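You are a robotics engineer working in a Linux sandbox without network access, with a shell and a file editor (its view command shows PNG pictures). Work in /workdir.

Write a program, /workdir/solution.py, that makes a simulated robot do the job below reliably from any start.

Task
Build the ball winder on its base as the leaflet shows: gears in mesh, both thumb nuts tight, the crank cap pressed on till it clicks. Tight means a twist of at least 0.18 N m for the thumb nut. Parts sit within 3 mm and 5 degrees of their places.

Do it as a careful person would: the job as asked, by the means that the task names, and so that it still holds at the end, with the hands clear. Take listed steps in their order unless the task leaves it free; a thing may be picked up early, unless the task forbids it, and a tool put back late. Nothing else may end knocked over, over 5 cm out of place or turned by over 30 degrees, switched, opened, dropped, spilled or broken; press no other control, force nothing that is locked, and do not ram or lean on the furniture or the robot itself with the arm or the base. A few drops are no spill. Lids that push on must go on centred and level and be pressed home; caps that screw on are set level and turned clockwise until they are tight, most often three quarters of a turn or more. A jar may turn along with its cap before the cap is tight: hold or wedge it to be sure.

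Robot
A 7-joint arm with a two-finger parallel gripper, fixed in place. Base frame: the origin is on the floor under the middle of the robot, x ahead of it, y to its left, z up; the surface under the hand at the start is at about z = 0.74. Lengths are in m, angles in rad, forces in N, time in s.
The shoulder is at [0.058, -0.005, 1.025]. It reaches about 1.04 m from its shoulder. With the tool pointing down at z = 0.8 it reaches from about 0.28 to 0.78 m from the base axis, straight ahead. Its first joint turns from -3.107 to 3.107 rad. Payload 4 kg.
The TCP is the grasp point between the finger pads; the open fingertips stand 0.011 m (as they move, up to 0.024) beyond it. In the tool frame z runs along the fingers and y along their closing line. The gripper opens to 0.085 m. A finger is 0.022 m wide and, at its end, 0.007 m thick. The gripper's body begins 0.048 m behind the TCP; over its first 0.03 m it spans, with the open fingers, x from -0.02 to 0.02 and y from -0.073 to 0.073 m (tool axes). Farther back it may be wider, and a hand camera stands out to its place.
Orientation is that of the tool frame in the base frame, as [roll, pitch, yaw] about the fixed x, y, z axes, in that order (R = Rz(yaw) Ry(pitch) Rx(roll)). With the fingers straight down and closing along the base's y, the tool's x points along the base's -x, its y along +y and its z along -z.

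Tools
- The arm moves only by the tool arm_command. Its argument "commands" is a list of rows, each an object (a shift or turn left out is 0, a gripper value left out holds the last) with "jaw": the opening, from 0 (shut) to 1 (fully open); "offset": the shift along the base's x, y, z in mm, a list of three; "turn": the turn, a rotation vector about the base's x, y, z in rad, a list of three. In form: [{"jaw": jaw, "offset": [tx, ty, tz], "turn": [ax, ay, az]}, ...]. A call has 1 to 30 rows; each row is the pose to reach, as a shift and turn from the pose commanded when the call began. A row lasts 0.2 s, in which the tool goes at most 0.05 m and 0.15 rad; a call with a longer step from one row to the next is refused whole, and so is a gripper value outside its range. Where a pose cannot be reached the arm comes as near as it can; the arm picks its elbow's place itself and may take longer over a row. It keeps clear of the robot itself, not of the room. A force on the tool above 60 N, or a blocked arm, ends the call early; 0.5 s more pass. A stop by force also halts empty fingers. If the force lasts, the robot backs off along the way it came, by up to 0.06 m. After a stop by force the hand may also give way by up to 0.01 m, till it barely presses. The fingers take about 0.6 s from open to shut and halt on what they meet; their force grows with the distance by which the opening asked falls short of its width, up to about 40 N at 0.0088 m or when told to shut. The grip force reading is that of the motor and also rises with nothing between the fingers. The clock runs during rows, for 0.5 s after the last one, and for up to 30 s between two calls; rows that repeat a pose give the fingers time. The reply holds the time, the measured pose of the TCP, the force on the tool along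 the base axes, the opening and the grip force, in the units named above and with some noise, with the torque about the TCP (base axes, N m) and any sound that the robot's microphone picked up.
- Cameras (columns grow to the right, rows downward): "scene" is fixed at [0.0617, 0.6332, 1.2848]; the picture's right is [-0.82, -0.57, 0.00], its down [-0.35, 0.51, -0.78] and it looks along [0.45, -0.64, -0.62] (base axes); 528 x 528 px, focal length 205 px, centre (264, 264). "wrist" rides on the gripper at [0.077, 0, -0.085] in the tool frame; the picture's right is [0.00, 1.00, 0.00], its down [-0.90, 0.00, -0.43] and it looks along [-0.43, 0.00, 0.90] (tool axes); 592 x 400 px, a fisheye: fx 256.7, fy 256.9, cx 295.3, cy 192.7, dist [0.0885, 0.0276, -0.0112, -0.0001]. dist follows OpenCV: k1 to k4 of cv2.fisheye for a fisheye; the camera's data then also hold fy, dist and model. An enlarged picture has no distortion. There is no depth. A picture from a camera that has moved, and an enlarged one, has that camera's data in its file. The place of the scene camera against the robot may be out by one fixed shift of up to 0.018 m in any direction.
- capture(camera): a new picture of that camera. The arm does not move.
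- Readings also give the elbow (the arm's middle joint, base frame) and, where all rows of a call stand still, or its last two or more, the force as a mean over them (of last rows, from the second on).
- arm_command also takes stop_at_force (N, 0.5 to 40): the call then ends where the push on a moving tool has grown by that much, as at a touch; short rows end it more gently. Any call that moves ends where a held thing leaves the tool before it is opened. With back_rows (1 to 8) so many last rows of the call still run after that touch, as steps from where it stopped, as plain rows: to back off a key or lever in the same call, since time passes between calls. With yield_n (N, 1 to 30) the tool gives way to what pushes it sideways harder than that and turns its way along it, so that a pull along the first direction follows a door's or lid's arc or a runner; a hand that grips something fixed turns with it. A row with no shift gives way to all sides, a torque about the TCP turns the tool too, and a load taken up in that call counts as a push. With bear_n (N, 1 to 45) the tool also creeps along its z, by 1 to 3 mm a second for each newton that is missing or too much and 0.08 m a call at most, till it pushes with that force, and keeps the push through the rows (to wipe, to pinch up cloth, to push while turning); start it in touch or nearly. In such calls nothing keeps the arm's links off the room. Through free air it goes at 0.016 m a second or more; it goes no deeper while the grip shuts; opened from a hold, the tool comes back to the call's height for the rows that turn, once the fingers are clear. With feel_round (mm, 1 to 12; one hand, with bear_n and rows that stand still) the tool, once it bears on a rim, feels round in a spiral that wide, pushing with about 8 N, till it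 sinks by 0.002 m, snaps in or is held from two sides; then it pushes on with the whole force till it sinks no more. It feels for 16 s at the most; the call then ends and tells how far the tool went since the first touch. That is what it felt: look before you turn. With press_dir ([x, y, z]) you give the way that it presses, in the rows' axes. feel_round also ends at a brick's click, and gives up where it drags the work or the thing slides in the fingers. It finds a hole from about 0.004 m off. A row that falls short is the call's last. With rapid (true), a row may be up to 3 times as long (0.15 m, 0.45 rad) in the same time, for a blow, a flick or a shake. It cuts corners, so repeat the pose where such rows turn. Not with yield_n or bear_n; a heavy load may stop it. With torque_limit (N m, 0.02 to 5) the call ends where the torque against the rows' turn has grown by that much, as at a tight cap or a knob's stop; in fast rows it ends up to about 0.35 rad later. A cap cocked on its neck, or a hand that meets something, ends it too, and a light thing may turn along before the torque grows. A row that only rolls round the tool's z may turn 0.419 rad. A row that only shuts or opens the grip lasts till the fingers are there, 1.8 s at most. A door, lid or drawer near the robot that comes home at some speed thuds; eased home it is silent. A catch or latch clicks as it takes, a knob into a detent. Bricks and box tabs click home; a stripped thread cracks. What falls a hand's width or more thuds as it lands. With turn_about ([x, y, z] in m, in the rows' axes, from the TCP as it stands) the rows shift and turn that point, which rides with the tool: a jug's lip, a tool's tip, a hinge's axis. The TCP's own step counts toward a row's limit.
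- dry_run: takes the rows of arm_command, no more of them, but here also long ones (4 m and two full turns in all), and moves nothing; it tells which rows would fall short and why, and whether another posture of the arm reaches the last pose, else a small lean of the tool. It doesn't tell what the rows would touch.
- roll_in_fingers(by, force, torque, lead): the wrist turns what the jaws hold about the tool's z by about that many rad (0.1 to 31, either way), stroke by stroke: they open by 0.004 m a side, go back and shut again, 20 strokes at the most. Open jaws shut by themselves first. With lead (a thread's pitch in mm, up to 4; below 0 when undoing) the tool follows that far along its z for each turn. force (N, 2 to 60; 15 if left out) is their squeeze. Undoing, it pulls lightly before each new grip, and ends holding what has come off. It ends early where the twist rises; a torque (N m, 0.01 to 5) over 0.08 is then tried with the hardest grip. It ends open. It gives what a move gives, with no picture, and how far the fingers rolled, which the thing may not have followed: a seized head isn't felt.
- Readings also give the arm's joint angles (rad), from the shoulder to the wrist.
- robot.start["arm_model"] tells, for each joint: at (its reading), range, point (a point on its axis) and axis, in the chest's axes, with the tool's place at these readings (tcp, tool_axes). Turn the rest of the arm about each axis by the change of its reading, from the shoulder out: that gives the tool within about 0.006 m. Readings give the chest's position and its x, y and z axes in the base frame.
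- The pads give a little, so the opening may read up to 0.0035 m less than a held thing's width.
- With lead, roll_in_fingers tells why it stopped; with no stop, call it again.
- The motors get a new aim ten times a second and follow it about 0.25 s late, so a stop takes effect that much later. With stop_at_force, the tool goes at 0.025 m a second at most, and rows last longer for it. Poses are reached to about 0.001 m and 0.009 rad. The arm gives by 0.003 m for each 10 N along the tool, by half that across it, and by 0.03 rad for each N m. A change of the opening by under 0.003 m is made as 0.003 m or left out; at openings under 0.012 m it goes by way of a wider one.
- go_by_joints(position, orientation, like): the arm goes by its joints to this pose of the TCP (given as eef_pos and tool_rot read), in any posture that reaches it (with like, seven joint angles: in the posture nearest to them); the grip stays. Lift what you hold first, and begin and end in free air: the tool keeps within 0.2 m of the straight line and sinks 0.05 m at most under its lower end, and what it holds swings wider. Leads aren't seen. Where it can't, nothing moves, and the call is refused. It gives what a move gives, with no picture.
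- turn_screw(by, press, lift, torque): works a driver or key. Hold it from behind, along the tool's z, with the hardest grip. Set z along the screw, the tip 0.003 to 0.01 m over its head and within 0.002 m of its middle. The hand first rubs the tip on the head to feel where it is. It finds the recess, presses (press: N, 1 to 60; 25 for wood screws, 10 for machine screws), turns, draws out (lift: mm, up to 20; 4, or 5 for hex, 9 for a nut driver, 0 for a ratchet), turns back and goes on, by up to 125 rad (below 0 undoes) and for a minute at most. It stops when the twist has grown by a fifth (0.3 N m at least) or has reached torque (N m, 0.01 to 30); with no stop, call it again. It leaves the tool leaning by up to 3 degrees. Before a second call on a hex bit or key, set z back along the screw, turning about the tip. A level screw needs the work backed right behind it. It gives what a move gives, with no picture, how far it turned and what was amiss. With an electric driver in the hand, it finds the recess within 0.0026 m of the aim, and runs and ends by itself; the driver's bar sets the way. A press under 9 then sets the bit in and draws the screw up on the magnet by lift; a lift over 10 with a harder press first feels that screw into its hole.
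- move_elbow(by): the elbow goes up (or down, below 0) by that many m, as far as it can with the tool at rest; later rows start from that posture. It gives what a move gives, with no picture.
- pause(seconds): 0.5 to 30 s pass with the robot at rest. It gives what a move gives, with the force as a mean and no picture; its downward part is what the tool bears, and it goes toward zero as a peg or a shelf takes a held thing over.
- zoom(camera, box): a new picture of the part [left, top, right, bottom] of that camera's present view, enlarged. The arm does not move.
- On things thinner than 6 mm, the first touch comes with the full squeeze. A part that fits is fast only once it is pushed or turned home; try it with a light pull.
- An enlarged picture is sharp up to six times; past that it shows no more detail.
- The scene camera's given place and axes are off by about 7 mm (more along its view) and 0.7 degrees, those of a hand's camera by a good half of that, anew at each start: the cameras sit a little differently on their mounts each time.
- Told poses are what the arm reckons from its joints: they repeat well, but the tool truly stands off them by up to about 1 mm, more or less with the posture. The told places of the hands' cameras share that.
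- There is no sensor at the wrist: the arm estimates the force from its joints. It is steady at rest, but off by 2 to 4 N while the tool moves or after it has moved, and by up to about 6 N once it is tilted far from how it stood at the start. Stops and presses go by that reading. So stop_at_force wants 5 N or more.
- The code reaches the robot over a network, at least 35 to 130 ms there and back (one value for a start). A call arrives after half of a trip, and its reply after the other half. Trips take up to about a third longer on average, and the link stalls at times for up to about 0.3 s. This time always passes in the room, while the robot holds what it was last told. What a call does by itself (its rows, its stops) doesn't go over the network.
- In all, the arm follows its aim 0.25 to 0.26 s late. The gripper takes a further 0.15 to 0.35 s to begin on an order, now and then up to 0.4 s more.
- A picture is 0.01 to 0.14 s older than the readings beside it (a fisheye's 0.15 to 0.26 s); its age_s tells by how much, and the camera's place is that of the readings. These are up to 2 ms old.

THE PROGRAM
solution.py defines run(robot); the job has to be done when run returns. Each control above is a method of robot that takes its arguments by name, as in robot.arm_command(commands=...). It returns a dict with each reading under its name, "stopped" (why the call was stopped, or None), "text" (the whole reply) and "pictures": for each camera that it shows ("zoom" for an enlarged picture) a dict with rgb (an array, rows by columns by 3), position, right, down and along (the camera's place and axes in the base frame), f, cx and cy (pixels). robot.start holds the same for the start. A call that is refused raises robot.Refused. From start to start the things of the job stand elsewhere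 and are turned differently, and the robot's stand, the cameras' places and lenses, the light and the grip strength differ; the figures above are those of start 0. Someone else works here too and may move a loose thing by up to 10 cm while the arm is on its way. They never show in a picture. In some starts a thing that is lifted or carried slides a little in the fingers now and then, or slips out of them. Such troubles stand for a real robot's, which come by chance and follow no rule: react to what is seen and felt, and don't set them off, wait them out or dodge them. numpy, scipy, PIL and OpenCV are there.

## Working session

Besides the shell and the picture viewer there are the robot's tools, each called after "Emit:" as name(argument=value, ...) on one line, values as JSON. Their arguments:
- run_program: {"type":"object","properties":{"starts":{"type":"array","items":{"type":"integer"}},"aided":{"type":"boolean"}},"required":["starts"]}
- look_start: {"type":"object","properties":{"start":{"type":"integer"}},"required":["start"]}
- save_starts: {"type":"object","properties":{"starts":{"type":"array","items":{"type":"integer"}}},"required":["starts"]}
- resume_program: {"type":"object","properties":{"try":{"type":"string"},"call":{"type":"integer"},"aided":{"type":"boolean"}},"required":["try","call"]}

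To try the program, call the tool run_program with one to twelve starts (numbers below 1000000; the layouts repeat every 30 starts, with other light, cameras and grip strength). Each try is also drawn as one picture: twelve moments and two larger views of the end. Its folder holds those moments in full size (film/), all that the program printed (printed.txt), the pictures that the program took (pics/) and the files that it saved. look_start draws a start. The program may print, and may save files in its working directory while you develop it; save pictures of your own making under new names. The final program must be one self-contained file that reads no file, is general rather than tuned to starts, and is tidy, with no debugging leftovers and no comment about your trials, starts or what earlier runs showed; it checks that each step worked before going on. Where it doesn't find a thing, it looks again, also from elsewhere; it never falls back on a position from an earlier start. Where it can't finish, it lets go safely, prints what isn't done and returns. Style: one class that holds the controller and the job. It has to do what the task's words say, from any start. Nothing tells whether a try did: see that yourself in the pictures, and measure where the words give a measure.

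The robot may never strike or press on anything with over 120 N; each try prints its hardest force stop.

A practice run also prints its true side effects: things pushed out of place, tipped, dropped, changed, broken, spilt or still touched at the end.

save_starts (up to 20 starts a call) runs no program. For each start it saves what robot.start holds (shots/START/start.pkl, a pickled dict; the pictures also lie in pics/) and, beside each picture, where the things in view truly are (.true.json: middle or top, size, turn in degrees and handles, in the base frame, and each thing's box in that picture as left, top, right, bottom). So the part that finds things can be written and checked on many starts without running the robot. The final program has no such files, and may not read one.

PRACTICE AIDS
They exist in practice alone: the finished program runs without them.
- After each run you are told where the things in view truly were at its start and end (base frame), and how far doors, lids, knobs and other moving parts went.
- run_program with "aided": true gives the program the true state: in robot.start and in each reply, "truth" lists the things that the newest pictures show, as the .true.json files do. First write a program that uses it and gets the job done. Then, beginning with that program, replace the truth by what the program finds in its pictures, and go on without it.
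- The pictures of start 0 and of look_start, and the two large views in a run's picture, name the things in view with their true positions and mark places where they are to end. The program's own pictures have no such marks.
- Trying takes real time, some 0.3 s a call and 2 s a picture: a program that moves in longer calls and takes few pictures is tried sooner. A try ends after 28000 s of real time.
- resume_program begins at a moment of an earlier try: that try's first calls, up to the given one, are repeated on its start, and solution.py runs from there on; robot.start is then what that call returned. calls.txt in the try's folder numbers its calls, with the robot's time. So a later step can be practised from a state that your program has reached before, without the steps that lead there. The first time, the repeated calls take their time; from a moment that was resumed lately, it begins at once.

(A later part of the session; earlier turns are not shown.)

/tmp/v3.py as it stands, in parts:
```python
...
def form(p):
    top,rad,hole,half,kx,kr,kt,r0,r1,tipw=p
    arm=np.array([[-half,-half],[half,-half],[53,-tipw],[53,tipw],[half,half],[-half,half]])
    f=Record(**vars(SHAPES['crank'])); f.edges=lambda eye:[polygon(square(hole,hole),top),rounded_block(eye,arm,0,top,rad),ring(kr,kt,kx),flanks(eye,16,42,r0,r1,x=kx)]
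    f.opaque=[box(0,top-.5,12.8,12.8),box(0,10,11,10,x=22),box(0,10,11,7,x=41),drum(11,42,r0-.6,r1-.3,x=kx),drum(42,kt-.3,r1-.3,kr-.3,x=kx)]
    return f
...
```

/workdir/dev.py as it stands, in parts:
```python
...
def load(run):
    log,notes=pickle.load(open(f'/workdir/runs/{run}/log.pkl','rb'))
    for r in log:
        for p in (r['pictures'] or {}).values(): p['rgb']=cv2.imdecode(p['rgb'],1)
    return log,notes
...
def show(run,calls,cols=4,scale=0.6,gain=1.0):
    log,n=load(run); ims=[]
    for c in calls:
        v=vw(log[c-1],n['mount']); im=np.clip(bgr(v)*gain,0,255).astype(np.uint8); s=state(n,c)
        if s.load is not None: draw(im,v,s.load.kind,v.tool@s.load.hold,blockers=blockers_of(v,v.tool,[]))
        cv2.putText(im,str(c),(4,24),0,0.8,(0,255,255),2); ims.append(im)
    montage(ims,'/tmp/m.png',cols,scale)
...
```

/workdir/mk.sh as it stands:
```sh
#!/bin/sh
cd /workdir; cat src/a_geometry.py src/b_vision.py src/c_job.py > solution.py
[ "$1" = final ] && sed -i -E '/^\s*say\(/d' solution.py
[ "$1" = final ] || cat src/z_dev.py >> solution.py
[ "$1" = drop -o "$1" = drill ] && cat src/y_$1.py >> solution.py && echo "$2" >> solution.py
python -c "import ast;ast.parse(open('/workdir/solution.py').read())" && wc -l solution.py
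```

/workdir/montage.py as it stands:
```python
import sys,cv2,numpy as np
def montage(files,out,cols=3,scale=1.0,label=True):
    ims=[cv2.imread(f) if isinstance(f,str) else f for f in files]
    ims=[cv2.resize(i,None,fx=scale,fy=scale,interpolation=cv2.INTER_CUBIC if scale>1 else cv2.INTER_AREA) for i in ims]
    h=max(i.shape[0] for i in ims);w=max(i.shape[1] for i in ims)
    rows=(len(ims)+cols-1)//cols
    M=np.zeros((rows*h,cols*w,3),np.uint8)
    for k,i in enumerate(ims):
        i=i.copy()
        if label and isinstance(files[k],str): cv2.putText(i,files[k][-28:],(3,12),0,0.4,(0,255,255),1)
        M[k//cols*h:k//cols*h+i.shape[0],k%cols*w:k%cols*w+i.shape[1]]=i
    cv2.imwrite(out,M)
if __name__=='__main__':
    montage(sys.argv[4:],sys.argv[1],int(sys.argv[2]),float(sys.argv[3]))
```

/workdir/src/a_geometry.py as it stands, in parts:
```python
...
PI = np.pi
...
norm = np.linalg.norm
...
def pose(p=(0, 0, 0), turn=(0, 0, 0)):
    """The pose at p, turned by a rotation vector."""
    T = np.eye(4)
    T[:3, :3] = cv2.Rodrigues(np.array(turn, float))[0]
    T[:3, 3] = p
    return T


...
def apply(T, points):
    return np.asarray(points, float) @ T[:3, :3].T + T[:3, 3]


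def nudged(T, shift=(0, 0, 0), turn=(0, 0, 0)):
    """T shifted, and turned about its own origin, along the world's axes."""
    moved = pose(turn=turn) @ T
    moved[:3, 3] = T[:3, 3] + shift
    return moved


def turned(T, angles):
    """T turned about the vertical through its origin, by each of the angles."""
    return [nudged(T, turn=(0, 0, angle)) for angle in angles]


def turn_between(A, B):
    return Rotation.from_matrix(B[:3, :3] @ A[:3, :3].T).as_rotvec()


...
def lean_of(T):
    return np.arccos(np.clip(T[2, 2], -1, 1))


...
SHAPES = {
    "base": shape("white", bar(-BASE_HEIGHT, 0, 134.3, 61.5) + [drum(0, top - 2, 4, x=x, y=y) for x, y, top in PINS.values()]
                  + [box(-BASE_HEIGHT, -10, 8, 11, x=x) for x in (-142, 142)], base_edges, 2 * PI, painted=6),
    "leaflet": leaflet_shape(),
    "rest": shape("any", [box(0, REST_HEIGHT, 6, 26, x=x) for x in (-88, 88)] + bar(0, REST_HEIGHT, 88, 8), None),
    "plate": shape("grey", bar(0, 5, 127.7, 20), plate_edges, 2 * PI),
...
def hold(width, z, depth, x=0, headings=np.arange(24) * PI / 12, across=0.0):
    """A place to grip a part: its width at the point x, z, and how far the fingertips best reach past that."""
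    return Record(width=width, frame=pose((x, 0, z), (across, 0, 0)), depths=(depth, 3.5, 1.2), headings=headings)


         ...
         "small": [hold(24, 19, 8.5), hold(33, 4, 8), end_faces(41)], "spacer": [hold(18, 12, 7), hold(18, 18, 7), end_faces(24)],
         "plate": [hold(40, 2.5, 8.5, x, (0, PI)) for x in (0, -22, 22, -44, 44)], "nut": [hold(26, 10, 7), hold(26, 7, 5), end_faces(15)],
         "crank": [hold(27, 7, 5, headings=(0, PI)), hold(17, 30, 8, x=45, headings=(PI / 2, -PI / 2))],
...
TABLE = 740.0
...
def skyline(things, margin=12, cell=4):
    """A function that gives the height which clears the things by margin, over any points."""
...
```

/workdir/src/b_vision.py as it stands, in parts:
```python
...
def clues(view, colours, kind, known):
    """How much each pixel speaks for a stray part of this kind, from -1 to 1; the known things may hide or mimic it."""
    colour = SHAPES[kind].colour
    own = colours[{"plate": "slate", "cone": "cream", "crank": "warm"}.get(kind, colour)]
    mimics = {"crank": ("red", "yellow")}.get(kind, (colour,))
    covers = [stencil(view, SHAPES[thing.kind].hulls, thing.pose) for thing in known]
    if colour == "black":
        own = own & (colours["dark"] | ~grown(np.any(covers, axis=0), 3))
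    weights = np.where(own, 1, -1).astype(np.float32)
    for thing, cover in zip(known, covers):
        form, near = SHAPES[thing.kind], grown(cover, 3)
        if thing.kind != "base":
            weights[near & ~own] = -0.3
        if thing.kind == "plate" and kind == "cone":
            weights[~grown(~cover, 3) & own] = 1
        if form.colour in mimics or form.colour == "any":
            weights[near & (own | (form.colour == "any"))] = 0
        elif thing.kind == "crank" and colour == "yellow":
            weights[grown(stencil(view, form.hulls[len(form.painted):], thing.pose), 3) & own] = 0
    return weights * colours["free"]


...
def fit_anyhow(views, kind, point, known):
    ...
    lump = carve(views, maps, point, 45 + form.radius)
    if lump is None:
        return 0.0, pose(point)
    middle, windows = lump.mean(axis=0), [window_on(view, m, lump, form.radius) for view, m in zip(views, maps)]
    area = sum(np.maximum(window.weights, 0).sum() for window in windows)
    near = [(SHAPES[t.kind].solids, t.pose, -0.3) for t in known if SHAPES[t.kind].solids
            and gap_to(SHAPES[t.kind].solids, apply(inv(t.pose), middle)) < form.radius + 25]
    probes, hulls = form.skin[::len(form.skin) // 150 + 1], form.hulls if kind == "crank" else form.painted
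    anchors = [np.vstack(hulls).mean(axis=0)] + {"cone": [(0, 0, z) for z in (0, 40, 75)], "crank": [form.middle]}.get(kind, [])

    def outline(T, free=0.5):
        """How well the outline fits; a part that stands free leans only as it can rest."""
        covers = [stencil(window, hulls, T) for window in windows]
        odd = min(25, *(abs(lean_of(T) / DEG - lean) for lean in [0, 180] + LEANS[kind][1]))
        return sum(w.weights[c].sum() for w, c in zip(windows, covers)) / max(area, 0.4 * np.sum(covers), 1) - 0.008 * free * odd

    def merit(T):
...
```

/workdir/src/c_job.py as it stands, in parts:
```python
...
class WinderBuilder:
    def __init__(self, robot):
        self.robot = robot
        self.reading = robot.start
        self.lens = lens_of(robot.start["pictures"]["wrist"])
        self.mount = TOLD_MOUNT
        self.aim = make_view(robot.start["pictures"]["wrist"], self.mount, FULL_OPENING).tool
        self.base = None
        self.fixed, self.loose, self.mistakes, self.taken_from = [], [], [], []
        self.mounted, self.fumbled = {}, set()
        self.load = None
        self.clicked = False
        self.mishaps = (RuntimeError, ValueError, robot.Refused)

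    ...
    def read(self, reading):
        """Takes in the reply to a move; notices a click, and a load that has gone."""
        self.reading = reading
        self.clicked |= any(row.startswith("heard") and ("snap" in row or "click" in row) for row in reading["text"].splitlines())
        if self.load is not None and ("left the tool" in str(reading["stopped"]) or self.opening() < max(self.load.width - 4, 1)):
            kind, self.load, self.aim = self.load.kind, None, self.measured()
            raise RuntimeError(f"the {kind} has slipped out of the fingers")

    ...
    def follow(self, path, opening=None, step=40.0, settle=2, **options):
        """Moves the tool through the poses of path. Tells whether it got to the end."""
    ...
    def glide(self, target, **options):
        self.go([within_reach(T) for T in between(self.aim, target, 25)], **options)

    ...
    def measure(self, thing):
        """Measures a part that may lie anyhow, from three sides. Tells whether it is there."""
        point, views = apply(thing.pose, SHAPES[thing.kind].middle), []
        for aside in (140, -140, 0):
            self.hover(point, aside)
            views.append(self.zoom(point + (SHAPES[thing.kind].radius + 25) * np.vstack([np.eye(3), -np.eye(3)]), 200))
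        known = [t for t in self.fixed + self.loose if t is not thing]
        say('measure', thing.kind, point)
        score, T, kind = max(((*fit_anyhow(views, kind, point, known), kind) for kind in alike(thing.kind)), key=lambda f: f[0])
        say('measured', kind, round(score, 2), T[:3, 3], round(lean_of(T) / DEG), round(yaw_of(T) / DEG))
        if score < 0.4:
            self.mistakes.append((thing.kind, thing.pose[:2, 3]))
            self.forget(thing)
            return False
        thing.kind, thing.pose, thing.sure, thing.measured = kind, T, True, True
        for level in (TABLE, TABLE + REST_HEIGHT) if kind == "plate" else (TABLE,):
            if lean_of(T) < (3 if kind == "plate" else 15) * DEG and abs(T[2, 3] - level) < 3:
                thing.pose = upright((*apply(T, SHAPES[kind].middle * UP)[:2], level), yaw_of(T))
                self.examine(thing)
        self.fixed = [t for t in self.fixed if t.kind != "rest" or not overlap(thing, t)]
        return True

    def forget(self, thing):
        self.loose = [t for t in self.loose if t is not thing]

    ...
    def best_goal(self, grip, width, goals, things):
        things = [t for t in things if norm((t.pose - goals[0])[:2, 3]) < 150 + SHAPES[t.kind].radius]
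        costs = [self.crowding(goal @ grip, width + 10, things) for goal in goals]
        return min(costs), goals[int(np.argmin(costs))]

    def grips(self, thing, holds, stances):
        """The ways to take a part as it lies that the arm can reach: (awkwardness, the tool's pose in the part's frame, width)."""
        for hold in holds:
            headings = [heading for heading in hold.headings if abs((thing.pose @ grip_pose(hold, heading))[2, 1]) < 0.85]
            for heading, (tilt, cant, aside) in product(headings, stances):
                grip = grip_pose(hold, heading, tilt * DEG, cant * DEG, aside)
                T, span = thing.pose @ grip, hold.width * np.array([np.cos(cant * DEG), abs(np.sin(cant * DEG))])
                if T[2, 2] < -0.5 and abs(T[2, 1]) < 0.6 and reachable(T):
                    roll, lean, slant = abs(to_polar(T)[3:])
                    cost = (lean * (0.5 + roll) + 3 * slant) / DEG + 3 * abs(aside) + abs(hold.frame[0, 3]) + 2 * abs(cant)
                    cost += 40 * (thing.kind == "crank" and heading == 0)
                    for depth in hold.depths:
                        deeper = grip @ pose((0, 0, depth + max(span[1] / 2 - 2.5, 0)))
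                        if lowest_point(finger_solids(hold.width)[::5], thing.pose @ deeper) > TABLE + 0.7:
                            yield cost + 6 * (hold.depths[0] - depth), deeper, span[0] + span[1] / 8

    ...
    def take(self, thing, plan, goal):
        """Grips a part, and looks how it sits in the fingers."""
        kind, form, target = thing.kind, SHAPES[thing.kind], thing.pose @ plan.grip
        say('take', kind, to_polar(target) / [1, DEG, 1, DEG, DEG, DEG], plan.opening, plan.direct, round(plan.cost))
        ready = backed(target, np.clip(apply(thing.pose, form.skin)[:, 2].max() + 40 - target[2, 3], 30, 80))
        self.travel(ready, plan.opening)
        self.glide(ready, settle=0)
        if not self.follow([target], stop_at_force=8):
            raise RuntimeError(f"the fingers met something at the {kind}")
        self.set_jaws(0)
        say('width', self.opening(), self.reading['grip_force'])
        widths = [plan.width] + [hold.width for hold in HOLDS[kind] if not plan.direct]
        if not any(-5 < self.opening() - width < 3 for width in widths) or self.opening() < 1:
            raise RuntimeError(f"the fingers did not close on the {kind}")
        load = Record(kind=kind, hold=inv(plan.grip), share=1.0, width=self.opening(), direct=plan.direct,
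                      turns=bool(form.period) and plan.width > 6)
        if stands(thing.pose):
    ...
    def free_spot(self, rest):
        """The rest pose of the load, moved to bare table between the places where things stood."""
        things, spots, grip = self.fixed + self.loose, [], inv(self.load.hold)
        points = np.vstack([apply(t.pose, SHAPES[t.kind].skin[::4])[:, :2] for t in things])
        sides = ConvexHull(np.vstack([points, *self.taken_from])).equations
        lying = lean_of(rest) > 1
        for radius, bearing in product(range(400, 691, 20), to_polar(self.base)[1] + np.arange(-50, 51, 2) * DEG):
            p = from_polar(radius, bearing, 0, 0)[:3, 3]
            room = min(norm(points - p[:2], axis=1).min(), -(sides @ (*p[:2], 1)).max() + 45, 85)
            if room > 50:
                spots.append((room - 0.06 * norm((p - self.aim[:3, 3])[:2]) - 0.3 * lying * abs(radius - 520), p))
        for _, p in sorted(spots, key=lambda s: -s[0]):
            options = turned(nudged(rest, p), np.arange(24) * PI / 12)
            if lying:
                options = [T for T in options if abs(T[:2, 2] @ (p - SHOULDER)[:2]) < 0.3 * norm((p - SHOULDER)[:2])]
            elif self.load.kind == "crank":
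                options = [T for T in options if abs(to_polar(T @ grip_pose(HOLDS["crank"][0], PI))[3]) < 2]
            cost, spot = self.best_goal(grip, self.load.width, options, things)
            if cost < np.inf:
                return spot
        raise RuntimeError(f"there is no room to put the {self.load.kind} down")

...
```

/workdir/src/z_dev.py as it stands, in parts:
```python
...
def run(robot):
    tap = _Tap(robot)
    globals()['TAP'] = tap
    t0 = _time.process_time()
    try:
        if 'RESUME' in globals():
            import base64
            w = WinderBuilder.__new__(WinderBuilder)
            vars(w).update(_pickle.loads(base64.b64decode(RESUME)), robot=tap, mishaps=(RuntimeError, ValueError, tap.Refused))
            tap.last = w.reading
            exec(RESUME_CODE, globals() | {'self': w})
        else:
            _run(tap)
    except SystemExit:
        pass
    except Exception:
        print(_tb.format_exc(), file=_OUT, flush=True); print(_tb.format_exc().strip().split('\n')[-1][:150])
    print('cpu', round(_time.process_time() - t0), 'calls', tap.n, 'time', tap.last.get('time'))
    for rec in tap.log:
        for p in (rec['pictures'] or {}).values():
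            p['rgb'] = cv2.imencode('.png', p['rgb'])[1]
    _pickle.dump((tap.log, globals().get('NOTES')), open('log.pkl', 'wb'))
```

View /workdir/runs/033_start22/film.png

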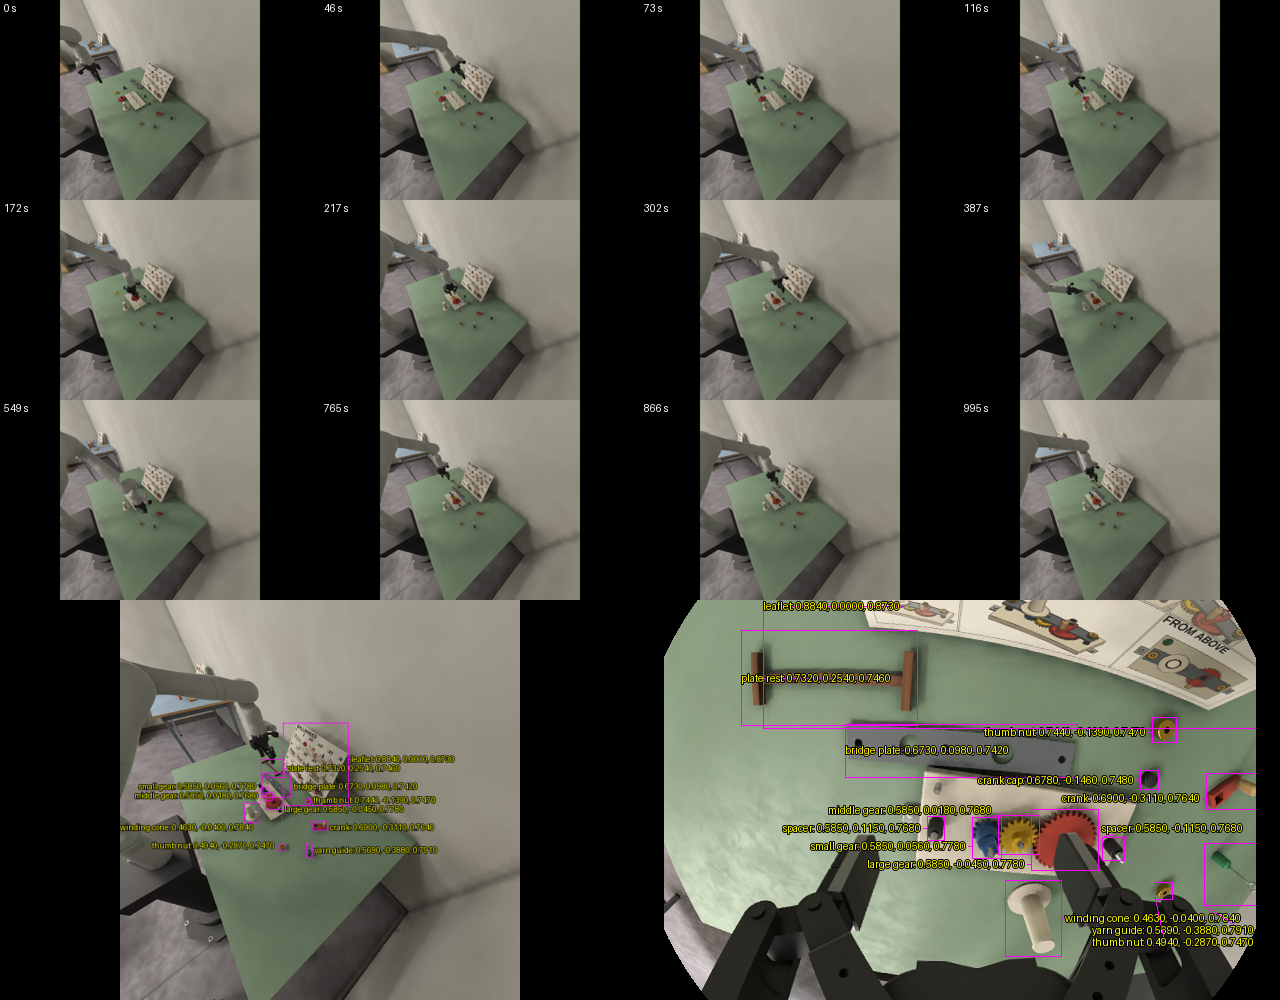

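```bash
cd /workdir; sed -n 40,70p dev.py; grep -A8 '^\[212\]' runs/033_start1/say.txt | grep -v ' fit ' | cut -c1-200 | head -20; grep -A8 '^\[262\]' runs/033_start34/say.txt | grep -v ' fit '| cut -c1-200 | head -20; python - <<'E'
from dev import *
for run,a,b in (('033_start1',211,229),('033_start34',261,268)):
    log,n=load(run)
    for r in log[a-1:b]:
        t=[t for t in (r.get('truth') or []) if t['name'] in('bridge plate',)]
        print(r['n'],r['name'],np.round(np.array(r.get('eef_pos',[0]))*1000,1),round(r['opening'],1),r.get('wrist_force'),str(r.get('stopped'))[:50],[(x['centre'],x['tilt'],x['yaw']) for x in t])
E
```

```text
        v=vw(log[c-1],n['mount']); im=np.clip(bgr(v)*gain,0,255).astype(np.uint8); s=state(n,c)
        if s.load is not None: draw(im,v,s.load.kind,v.tool@s.load.hold,blockers=blockers_of(v,v.tool,[]))
        cv2.putText(im,str(c),(4,24),0,0.8,(0,255,255),2); ims.append(im)
    montage(ims,'/tmp/m.png',cols,scale)
PAL={'table':(60,110,60),'white':(255,255,255),'grey':(200,140,120),'black':(0,0,0),'red':(0,0,255),'yellow':(0,230,255),'blue':(255,0,0),'green':(0,255,0)}
def classes(v):
    c=sort_colours(v); im=np.full(v.rgb.shape,(160,60,160),np.uint8)
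    for k,col in PAL.items(): im[c[k]]=col
    return im
[212] measure plate [709.87 276.99 755.75]
[212] measured plate 0.78 [709.48 276.87 754.87] 7 -91
[212] take plate [715.6   24.69 778.81  64.81  -0.08   0.61] 52.304 True 126
[216] width 0.0 28.0
[216] TROUBLE the fingers did not close on the plate
[220] recovered [('plate', [709.0, 277.0], 0.85), ('cap', [398.0, -79.0], 0.71), ('cone', [733.0, 48.0], 0.95), ('nut', [765.0, 155.0], 0.94), ('crank', [523.0, -175.0], 0.86), ('guide', [752.0, -162.
[228] measure plate [709.91 276.87 758.59]
[262] measure plate [667.35 121.96 755.75]
[262] measured plate 0.88 [669.04 121.91 747.22] 20 -89
[262] take plate [624.32  15.4  770.43  75.81   0.06 -14.37] 52.304 True 220
[266] width 0.0 33.1
[266] TROUBLE the fingers did not close on the plate
[271] recovered [('plate', [669.0, 122.0], 0.84), ('cap', [322.0, -258.0], 0.67), ('cone', [675.0, -245.0], 0.9), ('nut', [818.0, -316.0], 0.89), ('nut', [509.0, -22.0], 0.88), ('guide', [522.0, -281.
[279] measure plate [667.74 121.88 750.74]
211 arm_command [683.9 266.1 888. ] 85.2 [0.0, -2.2, -0.6] None [([0.71, 0.278, 0.757], 7, -91.0)]
212 zoom [0] 85.2 None None [([0.71, 0.278, 0.757], 7, -91.0)]
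213 arm_command [699.4 294.3 888.2] 52.5 [1.0, -2.6, -1.0] None [([0.71, 0.278, 0.757], 7, -91.0)]
214 arm_command [711.3 299.3 809.3] 52.5 [1.4, -0.9, 0.3] None [([0.71, 0.278, 0.757], 7, -91.0)]
215 arm_command [710.3 299.6 778.1] 52.5 [0.0, -0.1, 1.0] None [([0.71, 0.278, 0.757], 7, -91.0)]
216 arm_command [710.3 299.6 778.5] 0.0 [0.9, -1.6, -0.4] None [([0.73, 0.279, 0.75], 22, -91.0)]
217 arm_command [710.3 299.7 778.4] 8.1 [0.8, -1.5, -0.4] None [([0.73, 0.279, 0.75], 22, -91.0)]
218 arm_command [689.1 289.5 930. ] 8.1 [0.0, -0.3, -0.4] None [([0.73, 0.279, 0.75], 22, -91.0)]
219 arm_command [666.9 279.3 888. ] 84.9 [1.3, -1.1, -0.6] None [([0.73, 0.279, 0.75], 22, -91.0)]
220 capture [0] 84.9 None None [([0.73, 0.279, 0.75], 22, -91.0)]
221 arm_command [683.7 266.1 887.9] 84.9 [1.1, -2.1, -0.5] None [([0.73, 0.279, 0.75], 22, -91.0)]
222 capture [0] 84.9 None None [([0.73, 0.279, 0.75], 22, -91.0)]
223 arm_command [619.7 383.9 888.2] 84.9 [1.5, -2.8, 0.4] None [([0.73, 0.279, 0.75], 22, -91.0)]
224 zoom [0] 84.9 None None [([0.73, 0.279, 0.75], 22, -91.0)]
225 arm_command [723.9 138.1 887.8] 84.9 [1.6, -2.1, -0.4] None [([0.73, 0.279, 0.75], 22, -91.0)]
226 zoom [0] 84.9 None None [([0.73, 0.279, 0.75], 22, -91.0)]
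227 arm_command [684.2 265.9 887.8] 84.9 [-0.3, -3.0, 0.2] None [([0.73, 0.279, 0.75], 22, -91.0)]
228 zoom [0] 84.9 None None [([0.73, 0.279, 0.75], 22, -91.0)]
229 arm_command [684.5 265.8 939.7] 84.9 [1.9, 0.2, 1.1] None [([0.73, 0.279, 0.75], 22, -91.0)]
261 arm_command [662.4 121.4 887.8] 84.7 [-0.4, -0.4, 0.4] None [([0.668, 0.122, 0.749], 20, -89.0)]
262 zoom [0] 84.7 None None [([0.668, 0.122, 0.749], 20, -89.0)]
263 arm_command [654.6 166.  888.4] 52.8 [-0.3, -1.3, -0.1] None [([0.668, 0.122, 0.749], 20, -89.0)]
264 arm_command [655.2 166.1 799.9] 52.8 [-0.2, -0.9, 0.8] None [([0.668, 0.122, 0.749], 20, -89.0)]
265 arm_command [662.  166.3 770.3] 52.8 [-0.3, -0.7, 1.3] None [([0.668, 0.122, 0.749], 20, -89.0)]
266 arm_command [662.1 166.7 771.6] 0.0 [-1.5, -1.5, 0.8] stopped in row 1: the held thing left the tool; th [([0.669, 0.123, 0.742], 0, -83.0)]
267 arm_command [661.9 166.6 771.2] 8.1 [-1.2, -1.5, 0.6] None [([0.669, 0.123, 0.742], 0, -83.0)]
268 arm_command [661.8 166.6 930.1] 8.1 [0.0, -0.8, 1.0] None [([0.669, 0.123, 0.742], 0, -83.0)]
```

```bash
cd /workdir; cat slips.py; grep -h -B3 "held thing left\|slipped out" runs/0[0-3]*/say.txt | grep -E "TROUBLE|goal|take" | grep -v DROP | wc -l; for f in runs/0[1-3]*/say.txt; do awk -v f=$f '/ == /{k=$3} /held thing left|slipped out|has slid in/{print f, k, $0}' $f; done | cut -c1-110
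```

```text
from dev import *
import sys
for run in sys.argv[1:]:
    log,n=load(run)
    for i,r in enumerate(log):
        if r.get('stopped') and 'left the tool' in r['stopped']:
            s=state(n,r['n']-1)
            if s.load is None: continue
            kind=s.load.kind
            prev=[q for q in log[:i] if 'eef_pos' in q]
            shut=[q for q in prev if q['name']=='arm_command' and q['kw']['commands'][0].get('jaw')==0][-1]
            row=int(r['stopped'].split('row ')[1].split(':')[0])
            offs=[np.round(c['offset']).astype(int).tolist() for c in r['kw']['commands'][max(row-3,0):row]]
            p=np.array(r['eef_pos'])*1000
            seen=None
            for q in log[i:i+12]:
                t=[x for x in (q.get('truth') or []) if TRUE.get(x['name'])==kind]
                if t and q['pictures']:
                    t=min(t,key=lambda x:norm(np.array(x['centre'][:2])*1000-p[:2])); seen=(t['centre'],t['tilt']); break
            print(run,r['n'],kind,'t',r['time'],'since grip',round(r['time']-shut['time'],1),'row',row,offs,'tcp',p.round(),'grip',prev[-1]['grip_force'],[l for l in r['text'].split('\n') if 'heard' in l],'->',seen)
34
runs/023_start1/say.txt nut [254] TROUBLE the arm stopped on its way: stopped in row 9: the held thing left th
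runs/023_start1/say.txt crank [370] TROUBLE the arm stopped on its way: stopped in row 13: the held thing left
runs/023_start2/say.txt nut [172] TROUBLE the arm stopped on its way: stopped in row 5: the held thing left th
runs/023_start4/say.txt spacer [101] TROUBLE the arm stopped on its way: stopped in row 9: the held thing left
runs/023_start8/say.txt large [44] TROUBLE the arm stopped on its way: stopped in row 13: the held thing left 
runs/023_start8/say.txt middle [74] TROUBLE the arm stopped on its way: stopped in row 13: the held thing left
runs/024_start2/say.txt nut [252] TROUBLE the nut has slipped out of the fingers
runs/025_start2/say.txt large [79] TROUBLE the large has slipped out of the fingers
runs/030_start28/say.txt cap [355] TROUBLE the cap has slipped out of the fingers
runs/030_start32/say.txt nut [230] TROUBLE the nut has slipped out of the fingers
runs/032_start26/say.txt guide [460] TROUBLE the guide has slid in the fingers
runs/032_start32/say.txt nut [264] TROUBLE the nut has slipped out of the fingers
runs/032_start32/say.txt nut [294] TROUBLE the nut has slipped out of the fingers
runs/032_start32/say.txt guide [498] TROUBLE the guide has slid in the fingers
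runs/032_start32/say.txt guide [541] TROUBLE the guide has slid in the fingers
runs/032_start32/say.txt guide [542] TROUBLE the guide has slipped out of the fingers
runs/032_start32/say.txt guide [581] TROUBLE the guide has slid in the fingers
runs/032_start35/say.txt small [87] TROUBLE the small has slid in the fingers
runs/032_start35/say.txt nut [315] TROUBLE the nut has slipped out of the fingers
runs/032_start35/say.txt cone [452] TROUBLE the cone has slid in the fingers
runs/032_start37/say.txt cone [441] TROUBLE the cone has slipped out of the fingers
runs/033_start8/say.txt nut [342] TROUBLE the nut has slipped out of the fingers
runs/033_start8/say.txt nut [361] TROUBLE the nut has slipped out of the fingers
runs/033_start8/say.txt nut [504] TROUBLE the nut has slipped out of the fingers
```

```bash
cd /workdir; cat mkres.py; cat /tmp/g6.py; python - <<'E'
from dev import *
show('033_start1',[208,210,212,224,226,228],cols=3,scale=0.7)
E
```

```text
import sys,pickle,base64,os
run,n=sys.argv[1],int(sys.argv[2]); code=sys.stdin.read() if len(sys.argv)>3 else 'self.build()'
os.system('/workdir/mk.sh')
notes=pickle.load(open(f'/workdir/runs/{run}/log.pkl','rb'))[1]
open('/workdir/solution.py','a').write(f"RESUME={base64.b64encode(notes[n])!r}\nRESUME_CODE={code!r}\n")
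from t_any import *
exec(open('/workdir/src/c_job.py').read())
say=lambda *a: None
def W(n,c):
    s=state(n,c); w=WinderBuilder.__new__(WinderBuilder); vars(w).update(vars(s)); return w
for a in sys.argv[1:]:
    run,c,kind=a.split(':'); c=int(c); log,n=load(run)
    w=W(n,c); th=max([t for t in w.loose if t.kind==kind],key=lambda t:t.measured)
    cs=[x for x in cases(run) if x[0]==c][0]
    th.pose=fit_anyhow(cs[3],kind,cs[2],cs[4])[1]
    step=[s for s in STEPS if s[0]==kind][0]
    seat = w.base @ pose((*(PINS[step[1]][:2] if step[1] else (0, 0)), step[2]))
    t0=time.time(); p=w.plan_grip(th,[seat] if kind=='plate' else turned(seat,np.arange(24)*PI/12)); t1=time.time()
    r=rest_for(kind,p.grip) if p else None
    print(a,'lean',round(lean_of(th.pose)/DEG),'t',round(t1-t0,1),p and (round(p.cost),p.direct,p.width,p.opening,(to_polar(th.pose@p.grip)/[1,DEG,1,DEG,DEG,DEG]).round().tolist(),r and round(r[0]/DEG),r and (to_polar(r[1]@p.grip)/[1,DEG,1,DEG,DEG,DEG]).round().tolist()))
```

View /tmp/m.png

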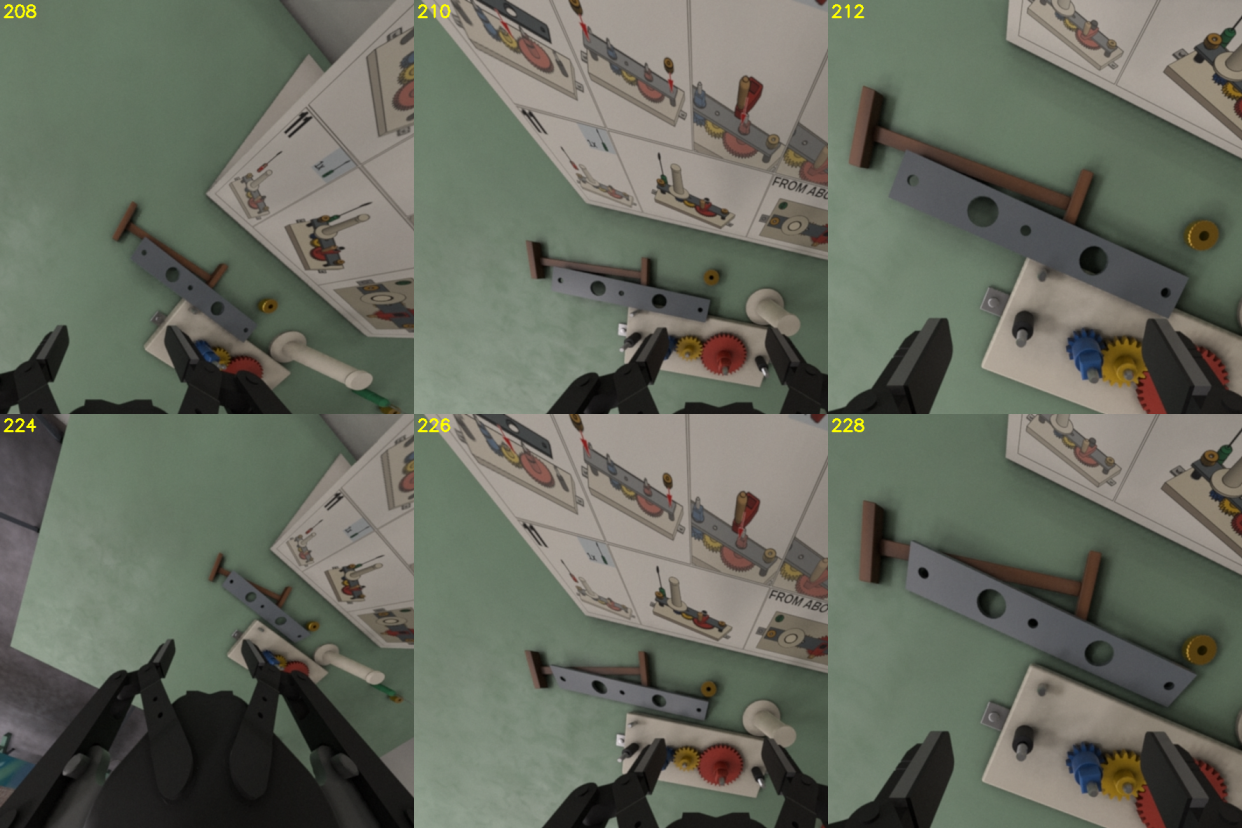

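```bash
cd /workdir; python - <<'E'
p='src/a_geometry.py'; s=open(p).read()
s=s.replace('[hold(40, 2.5, 8.5, x, (0, PI)) for x in (0, -22, 22, -44, 44)]','[hold(40, 2.5, 8.5, x, (0, PI)) for x in range(-110, 111, 22)]')
open(p,'w').write(s)
p='src/b_vision.py'; s=open(p).read()
s=s.replace('''        if form.colour in mimics or form.colour == "any":
''','''        if form.colour in mimics or form.colour == "any" and (kind, thing.kind) != ("plate", "rest"):
''')
s=s.replace('''{"cone": [(0, 0, z) for z in (0, 40, 75)], "crank": [form.middle]}.get(kind, [])''','''{"cone": [(0, 0, z) for z in (0, 40, 75)], "crank": [form.middle],
                                                "plate": [(x, 0, 2.5) for x in (-60, 60)]}.get(kind, [])''')
open(p,'w').write(s)
p='src/c_job.py'; s=open(p).read()
s=s.replace("deeper = grip @ pose((0, 0, depth + max(span[1] / 2 - 2.5, 0)))","deeper = grip @ pose((0, 0, depth + span[1] / 2))")
s=s.replace('''                    cost += 40 * (thing.kind == "crank" and heading == 0)
''','''                    cost += 40 * (thing.kind == "crank" and heading == 0)
                    cost += 100 * sum(norm((T - P)[:3, 3]) < 15 and norm(turn_between(T, P)) < 0.3 for P in self.failed_grips)
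''')
s=s.replace('''        self.fixed, self.loose, self.mistakes, self.taken_from = [], [], [], []
''','''        self.fixed, self.loose, self.mistakes, self.taken_from, self.failed_grips = [], [], [], [], []
''')
s=s.replace('''        self.glide(ready, settle=0)
        if not self.follow([target]''','''        self.glide(ready, settle=0)
        self.failed_grips.append(target)
        if not self.follow([target]''')
s=s.replace('''        self.forget(thing)
        self.load = load
''','''        self.forget(thing)
        self.load, self.failed_grips = load, []
''')
open(p,'w').write(s)
E
sed -i 's/w=WinderBuilder.__new__(WinderBuilder); vars(w).update(vars(s)); return w/w=WinderBuilder.__new__(WinderBuilder); w.failed_grips=[]; vars(w).update(vars(s)); return w/' /tmp/g6.py
sed -i 's/w = WinderBuilder.__new__(WinderBuilder)$/w = WinderBuilder.__new__(WinderBuilder); w.failed_grips = []/' src/z_dev.py
cat t_any.py | head -40
time python /tmp/g6.py 033_start1:212:plate 033_start1:228:plate 033_start22:320:plate 033_start34:262:plate 033_start34:279:plate 2>&1 | cut -c1-200
```

```text
from dev import *
import re,sys
def cases(run):
    log,n=load(run); txt=open(f'/workdir/runs/{run}/say.txt').read()
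    for m in re.finditer(r'\[(\d+)\] measure (\w+) \[(.*?)\]',txt):
        c=int(m.group(1)); kind=m.group(2); point=np.array(m.group(3).split(),float)
        zs=[r for r in log[:c] if r['name']=='zoom'][-3:]
        s=state(n,c-1); s2=state(n,c)
        th=min([t for t in s.loose+s2.loose if t.kind in alike(kind)]+[Record(kind=kind,pose=pose())],key=lambda t:norm(apply(t.pose,SHAPES[t.kind].middle)[:2]-point[:2]))
        known=s2.fixed+[t for t in s2.loose if not(t.kind in alike(kind) and norm(apply(t.pose,SHAPES[t.kind].middle)[:2]-point[:2])<12)]
        tr=[t for r in zs for t in (r.get('truth') or []) if TRUE.get(t['name']) in alike(kind)]
        tr=min(tr,key=lambda t:norm(np.array(t['centre'][:2])*1000-point[:2])) if tr else None
        yield c,kind,point,[vw(r,n['mount']) for r in zs],known,tr
if __name__=='__main__':
    ims=[]
    for a in sys.argv[1:]:
        run,*cs=a.split(':')
        for c,kind,point,views,known,tr in cases(run):
            if cs and str(c) not in cs: continue
            t0=time.time(); sc,T,k=max(((*fit_anyhow(views,k,point,known),k) for k in alike(kind)),key=lambda f:f[0])
            print(run,c,k,round(sc,2),apply(T,(0,0,SHAPES[k].height/2)),round(lean_of(T)/DEG),'TRUE',tr and (tr['name'],tr['centre'],tr['tilt'],tr['yaw'],tr['foot_top_z']),round(time.time()-t0,1))
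            for v in views[:3]:
                im=np.clip(bgr(v)*1.5,0,255).astype(np.uint8)
                w=clues(v,sort_colours(v),k,known)
                cv2.drawContours(im,cv2.findContours((w>0).astype(np.uint8),cv2.RETR_LIST,cv2.CHAIN_APPROX_NONE)[0],-1,(255,0,255),1)
                cv2.drawContours(im,cv2.findContours(stencil(v,SHAPES[k].hulls,T).astype(np.uint8),cv2.RETR_LIST,cv2.CHAIN_APPROX_NONE)[0],-1,(0,255,255),1)
                cv2.putText(im,f'{run[-7:]} {c}',(4,24),0,0.8,(0,255,255),2)
                ims.append(im)
    montage(ims,'/tmp/m.png',6 if len(ims)>6 else 3,0.42 if len(ims)>6 else 0.7)
  fit 0.82 0.84 [709.77 276.87 757.35] 7 0
  fit 0.82 0.52 [709.83 276.67 757.37] 7 -1
  fit 0.82 0.84 [709.77 276.87 757.35] 7 0
  fit 0.82 0.52 [709.83 276.66 757.37] 7 -1
  fit 0.73 0.37 [710.77 281.51 762.88] 23 2
  fit 0.71 0.38 [710.27 282.22 761.84] 18 -1
  fit 0.66 0.31 [709.69 262.16 753.67] 5 -47
  fit 0.82 0.84 [709.77 276.87 757.35] 7 0
  fit 0.82 0.84 [709.77 276.87 757.35] 7 0
  fit 0.82 0.84 [709.77 276.88 757.35] 7 0
  fit 0.82 0.84 [709.77 276.88 757.35] 7 0
  fit 0.82 0.84 [709.77 276.87 757.35] 7 0
  fit 0.82 0.84 [709.77 276.87 757.35] 7 0
  fit 0.82 0.84 [709.77 276.87 757.35] 7 0
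  fit 0.82 0.84 [709.77 276.87 757.35] 7 0
  fit 0.82 0.84 [709.77 276.87 757.35] 7 0
  fit 0.82 0.84 [709.77 276.88 757.35] 7 0
  fit 0.82 0.84 [709.77 276.87 757.35] 7 0
  fit 0.4 0.29 [707.83 277.2  757.89] 5 1
033_start1:212:plate lean 7 t 0.6 (144, True, np.float64(40.303518131069204), np.float64(52.303518131069204), [716.0, 25.0, 777.0, 65.0, -0.0, 1.0], 0, [82.0, 180.0, 766.0, 0.0, 0.0, -0.0])
  fit 0.8 0.87 [729.47 278.39 750.32] 21 179
  fit 0.77 0.57 [729.47 278.06 750.34] 20 180
  fit 0.72 0.69 [729.6  288.85 749.49] 20 177
  fit 0.71 0.69 [729.62 288.87 749.64] 20 177
  fit 0.56 0.38 [729.01 267.79 747.8 ] 20 -170
  fit 0.7 0.48 [728.08 281.28 755.36] 9 -170
  fit 0.62 0.35 [728.81 269.31 743.49] 17 -176
  fit 0.8 0.88 [729.47 278.39 750.33] 21 179
  fit 0.8 0.87 [729.47 278.39 750.32] 21 179
  fit 0.8 0.87 [729.47 278.4  750.32] 21 179
  fit 0.8 0.88 [729.47 278.4  750.32] 21 179
  fit 0.8 0.88 [729.48 278.39 750.32] 21 179
  fit 0.69 0.47 [731.48 278.54 750.54] 19 179
  fit 0.8 0.88 [729.47 278.39 750.32] 21 179
  fit 0.8 0.88 [729.47 278.39 750.33] 21 179
  fit 0.8 0.87 [729.47 278.4  750.32] 21 179
  fit 0.8 0.87 [729.47 278.4  750.32] 21 179
  fit 0.79 0.87 [729.48 278.39 750.33] 21 179
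  fit 0.34 0.33 [728.44 278.3  749.76] 13 -178
033_start1:228:plate lean 21 t 1.1 (196, False, np.float64(40.165462483441026), np.float64(52.165462483441026), [741.0, 26.0, 767.0, 63.0, 0.0, -9.0], 0, [104.0, -180.0, 766.0, -0.0, 0.0, -0.0])
  fit 0.84 0.51 [672.52  97.97 743.04] 1 21
  fit 0.85 0.89 [672.62  97.33 742.75] 1 13
  fit 0.85 0.89 [672.62  97.33 742.74] 1 13
  fit 0.56 0.39 [673.26  86.4  743.61] 5 -50
  fit 0.56 0.32 [671.67 118.79 744.89] 3 97
  fit 0.68 0.41 [672.46 110.48 746.73] 2 -53
  fit 0.85 0.89 [672.62  97.33 742.74] 1 13
  fit 0.85 0.89 [672.62  97.33 742.74] 1 13
  fit 0.85 0.89 [672.62  97.33 742.74] 1 13
  fit 0.85 0.9 [672.62  97.33 742.74] 1 13
  fit 0.85 0.89 [672.62  97.33 742.74] 1 13
  fit 0.85 0.89 [672.62  97.32 742.74] 1 12
  fit 0.85 0.89 [672.62  97.33 742.74] 1 13
  fit 0.85 0.9 [672.62  97.33 742.74] 1 13
  fit 0.85 0.89 [672.62  97.33 742.75] 1 13
  fit 0.85 0.89 [672.62  97.33 742.74] 1 13
  fit 0.85 0.89 [672.62  97.33 742.74] 1 13
  fit 0.2 0.31 [671.42  96.95 742.79] 5 -1
033_start22:320:plate lean 1 t 0.4 (181, True, np.float64(40.0), np.float64(52.0), [635.0, 17.0, 764.0, 77.0, -0.0, 1.0], 0, [148.0, -180.0, 766.0, 0.0, 0.0, -0.0])
  fit 0.78 0.6 [668.28 121.75 749.73] 20 -178
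  fit 0.8 0.97 [668.17 121.89 749.57] 20 -179
  fit 0.56 0.37 [666.82 112.26 740.1 ] 9 177
  fit 0.61 0.35 [667.84 112.05 743.47] 11 -175
  fit 0.51 0.4 [668.37 110.32 749.12] 21 -168
  fit 0.8 0.97 [668.17 121.89 749.57] 20 -179
  fit 0.8 0.97 [668.17 121.89 749.56] 20 -179
  fit 0.8 0.97 [668.17 121.89 749.56] 20 -179
  fit 0.8 0.97 [668.18 121.89 749.57] 20 -179
  fit 0.8 0.97 [668.17 121.89 749.57] 20 -179
  fit 0.47 0.46 [671.54 122.19 750.3 ] 17 -178
  fit 0.8 0.97 [668.17 121.89 749.56] 20 -179
  fit 0.8 0.97 [668.17 121.89 749.56] 20 -179
  fit 0.8 0.97 [668.17 121.89 749.57] 20 -179
  fit 0.8 0.97 [668.17 121.89 749.56] 20 -179
  fit 0.8 0.97 [668.18 121.89 749.57] 20 -179
  fit 0.14 0.35 [665.7  122.43 748.95] 12 -176
033_start34:262:plate lean 20 t 1.3 (252, False, np.float64(39.587345623680875), np.float64(51.587345623680875), [635.0, 17.0, 765.0, 74.0, 0.0, -2.0], 0, [126.0, -180.0, 766.0, -0.0, -0.0, 0.0])
  fit 0.73 0.43 [668.48 117.99 739.22] 1 10
  fit 0.65 0.58 [668.2  118.92 738.09] 2 51
  fit 0.67 0.35 [671.58 105.85 745.21] 3 -143
  fit 0.7 0.38 [670.5  108.34 742.29] 1 159
  fit 0.82 0.97 [668.8  122.82 742.8 ] 0 -162
  fit 0.82 0.97 [668.8  122.82 742.8 ] 0 -162
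  fit 0.82 0.97 [668.8  122.82 742.8 ] 0 -162
  fit 0.82 0.97 [668.8  122.82 742.8 ] 0 -162
  fit 0.82 0.97 [668.8  122.82 742.8 ] 0 -161
  fit 0.12 0.26 [669.11 119.13 737.69] 3 24
  fit 0.82 0.97 [668.8  122.82 742.8 ] 0 -161
  fit 0.65 0.58 [668.19 118.9  738.  ] 2 51
  fit 0.82 0.97 [668.8  122.82 742.8 ] 0 -162
  fit 0.82 0.97 [668.8  122.82 742.79] 0 -162
  fit 0.82 0.97 [668.8  122.82 742.8 ] 0 -162
  fit 0.11 0.31 [667.83 122.24 738.66] 5 26
033_start34:279:plate lean 0 t 0.6 (191, True, np.float64(40.0), np.float64(52.0), [633.0, 19.0, 764.0, 78.0, 0.0, -0.0], 0, [148.0, -180.0, 766.0, 0.0, 0.0, -0.0])
real	1m50.811s
user	1m35.628s
sys	0m0.801s
```

```bash
cd /workdir; python - <<'E'
p='src/c_job.py'; s=open(p).read()
s=s.replace('''        lying = lean_of(rest) > 1
''','''        lying, clear = lean_of(rest) > 1, skyline(things, 20)
''')
s=s.replace('''            options = turned(nudged(rest, p), np.arange(24) * PI / 12)
''','''            options = turned(nudged(rest, p), np.arange(24) * PI / 12)
            options = [T for T in options if clear(apply(T, SHAPES[self.load.kind].skin)).max() <= TABLE]
''')
s=s.replace('''            cost, spot = self.best_goal(grip, self.load.width, options, things)
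            if cost < np.inf:
''','''            cost, spot = self.best_goal(grip, self.load.width, options, things) if options else (np.inf, None)
            if cost < np.inf:
''')
open(p,'w').write(s)
E
echo "self.persist(self.mount_part,*STEPS[5]); self.stand_clear()" | python mkres.py 033_start22 320 x
```

```text
1809 solution.py
```

Emit:
resume_program(try="033_start22", call=320, aided=true)

```text
start 22: the program ran to its end; ended at 839 s after 25 calls; force stops 0; side effects: none; picture: runs/034_start22/film.png
truly, at the start (base frame, m): large gear middle [0.481, 0.106, 0.76], turned -80.0 degrees; middle gear middle [0.47, 0.245, 0.75], turned 170.0 degrees; small gear middle [0.575, 0.258, 0.76], turned 57.0 degrees; bridge plate middle [0.732, 0.254, 0.754], turned -87.0 degrees; spacer middle [0.739, -0.422, 0.752], turned 16.0 degrees; crank middle [0.69, -0.311, 0.764], turned -45.0 degrees; winding cone middle [0.463, -0.04, 0.784], turned -45.0 degrees; yarn guide middle [0.569, -0.388, 0.791], turned -93.0 degrees; thumb nut middle [0.494, -0.287, 0.747], turned 148.0 degrees; thumb nut middle [0.744, -0.139, 0.747], turned 71.0 degrees; crank cap middle [0.678, -0.146, 0.748], turned -17.0 degrees; plate rest middle [0.732, 0.254, 0.746], turned -87.0 degrees
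truly, at the end (base frame, m): large gear middle [0.585, -0.045, 0.778], turned -90.0 degrees; middle gear middle [0.585, 0.018, 0.768], turned -138.0 degrees; small gear middle [0.585, 0.056, 0.778], turned 118.0 degrees; bridge plate middle [0.586, 0.0, 0.782], turned -90.0 degrees; spacer middle [0.585, 0.115, 0.768], turned -34.0 degrees; crank middle [0.69, -0.311, 0.764], turned -45.0 degrees; winding cone middle [0.463, -0.04, 0.784], turned -45.0 degrees; yarn guide middle [0.569, -0.388, 0.791], turned -93.0 degrees; thumb nut middle [0.494, -0.287, 0.747], turned 148.0 degrees; thumb nut middle [0.744, -0.139, 0.747], turned 71.0 degrees; crank cap middle [0.678, -0.146, 0.748], turned -17.0 degrees; plate rest middle [0.732, 0.254, 0.746], turned -87.0 degrees; leaflet middle [0.884, 0.0, 0.873], turned -90.0 degrees
cpu 29 calls 25 time 838.6
```

```bash
cd /workdir; grep -v ' fit ' runs/034_start22/say.txt | cut -c1-200; echo "self.persist(self.mount_part,*STEPS[5]); self.stand_clear()" | python mkres.py 033_start34 262 x
```

```text
[8] measure plate [671.76 107.23 755.75]
[8] measured plate 0.87 [672.52  97.11 740.1 ] 1 -86
[9] examine plate [0.98] [672.38  97.16 740.  ] -86.2 moved [-0.19  0.05]
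[9] take plate [634.09  16.96 763.99  76.86  -0.     0.  ] 52.0 True 173
[13] width 40.0 20.6
[14] held 0.61 [-87.75   0.43  23.85] planned [-88.     0.    23.99] turn [ 0.2   0.07 -0.16]
[14] goal [531.62   9.41 803.74  80.34  -0.07  -0.2 ]
[16] load 0.61 0.51 [-0.09 -0.15  0.  ] -0.1
[16]   slid? 0.51 [-0.25 -0.16 -0.06] [ 0.01 -0.23  0.08]
[16] sight 0.84 [ 0.42 -0.18 -0.  ]
[16] align [  0.13   0.27 -11.58] [ 0.4 -5.2  0.2]
[18] load 0.61 0.54 [-0.   -0.03 -0.  ] 0.0
[18] sight 0.79 [ 0.04 -0.42  0.  ]
[18] align [ 0.06 -0.78 -0.67] [2.78 2.28 0.21]
[20] lower 0.1 [0.0, 0.4, 3.7] 
[23] sight 0.8 [ 0.09 -0.5   0.  ]
[23] confirm plate 0.77 [0.76 0.12 0.06] -0.1
1809 solution.py
```

Emit:
resume_program(try="033_start34", call=262, aided=true)

```text
start 34: the program ran to its end; ended at 753 s after 42 calls; force stops 0; side effects: none; picture: runs/035_start34/film.png
truly, at the start (base frame, m): large gear middle [0.558, 0.202, 0.76], turned 128.0 degrees; middle gear middle [0.399, 0.073, 0.75], turned -85.0 degrees; small gear middle [0.567, 0.315, 0.76], turned -125.0 degrees; bridge plate middle [0.71, 0.24, 0.754], turned -90.0 degrees; spacer middle [0.598, -0.383, 0.752], turned 73.0 degrees; spacer middle [0.644, -0.318, 0.752], turned -144.0 degrees; crank middle [0.439, -0.183, 0.764], turned 148.0 degrees; winding cone middle [0.675, -0.242, 0.784], turned -178.0 degrees; yarn guide middle [0.521, -0.284, 0.791], turned -92.0 degrees; thumb nut middle [0.509, -0.021, 0.747], turned -135.0 degrees; thumb nut middle [0.817, -0.316, 0.747], turned 58.0 degrees; crank cap middle [0.322, -0.258, 0.748], turned -19.0 degrees; plate rest middle [0.71, 0.24, 0.746], turned -90.0 degrees
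truly, at the end (base frame, m): large gear middle [0.585, -0.045, 0.778], turned 90.0 degrees; middle gear middle [0.585, 0.018, 0.768], turned 0.0 degrees; small gear middle [0.585, 0.056, 0.778], turned -89.0 degrees; bridge plate middle [0.586, 0.0, 0.782], turned -90.0 degrees; spacer middle [0.585, 0.116, 0.768], turned -43.0 degrees; crank middle [0.439, -0.183, 0.764], turned 148.0 degrees; winding cone middle [0.675, -0.242, 0.784], turned -178.0 degrees; yarn guide middle [0.521, -0.284, 0.791], turned -92.0 degrees; thumb nut middle [0.509, -0.021, 0.747], turned -135.0 degrees; crank cap middle [0.322, -0.258, 0.748], turned -19.0 degrees; leaflet middle [0.865, -0.007, 0.873], turned -91.0 degrees; plate rest middle [0.711, 0.241, 0.746], turned -89.0 degrees
cpu 34 calls 42 time 753.1
```

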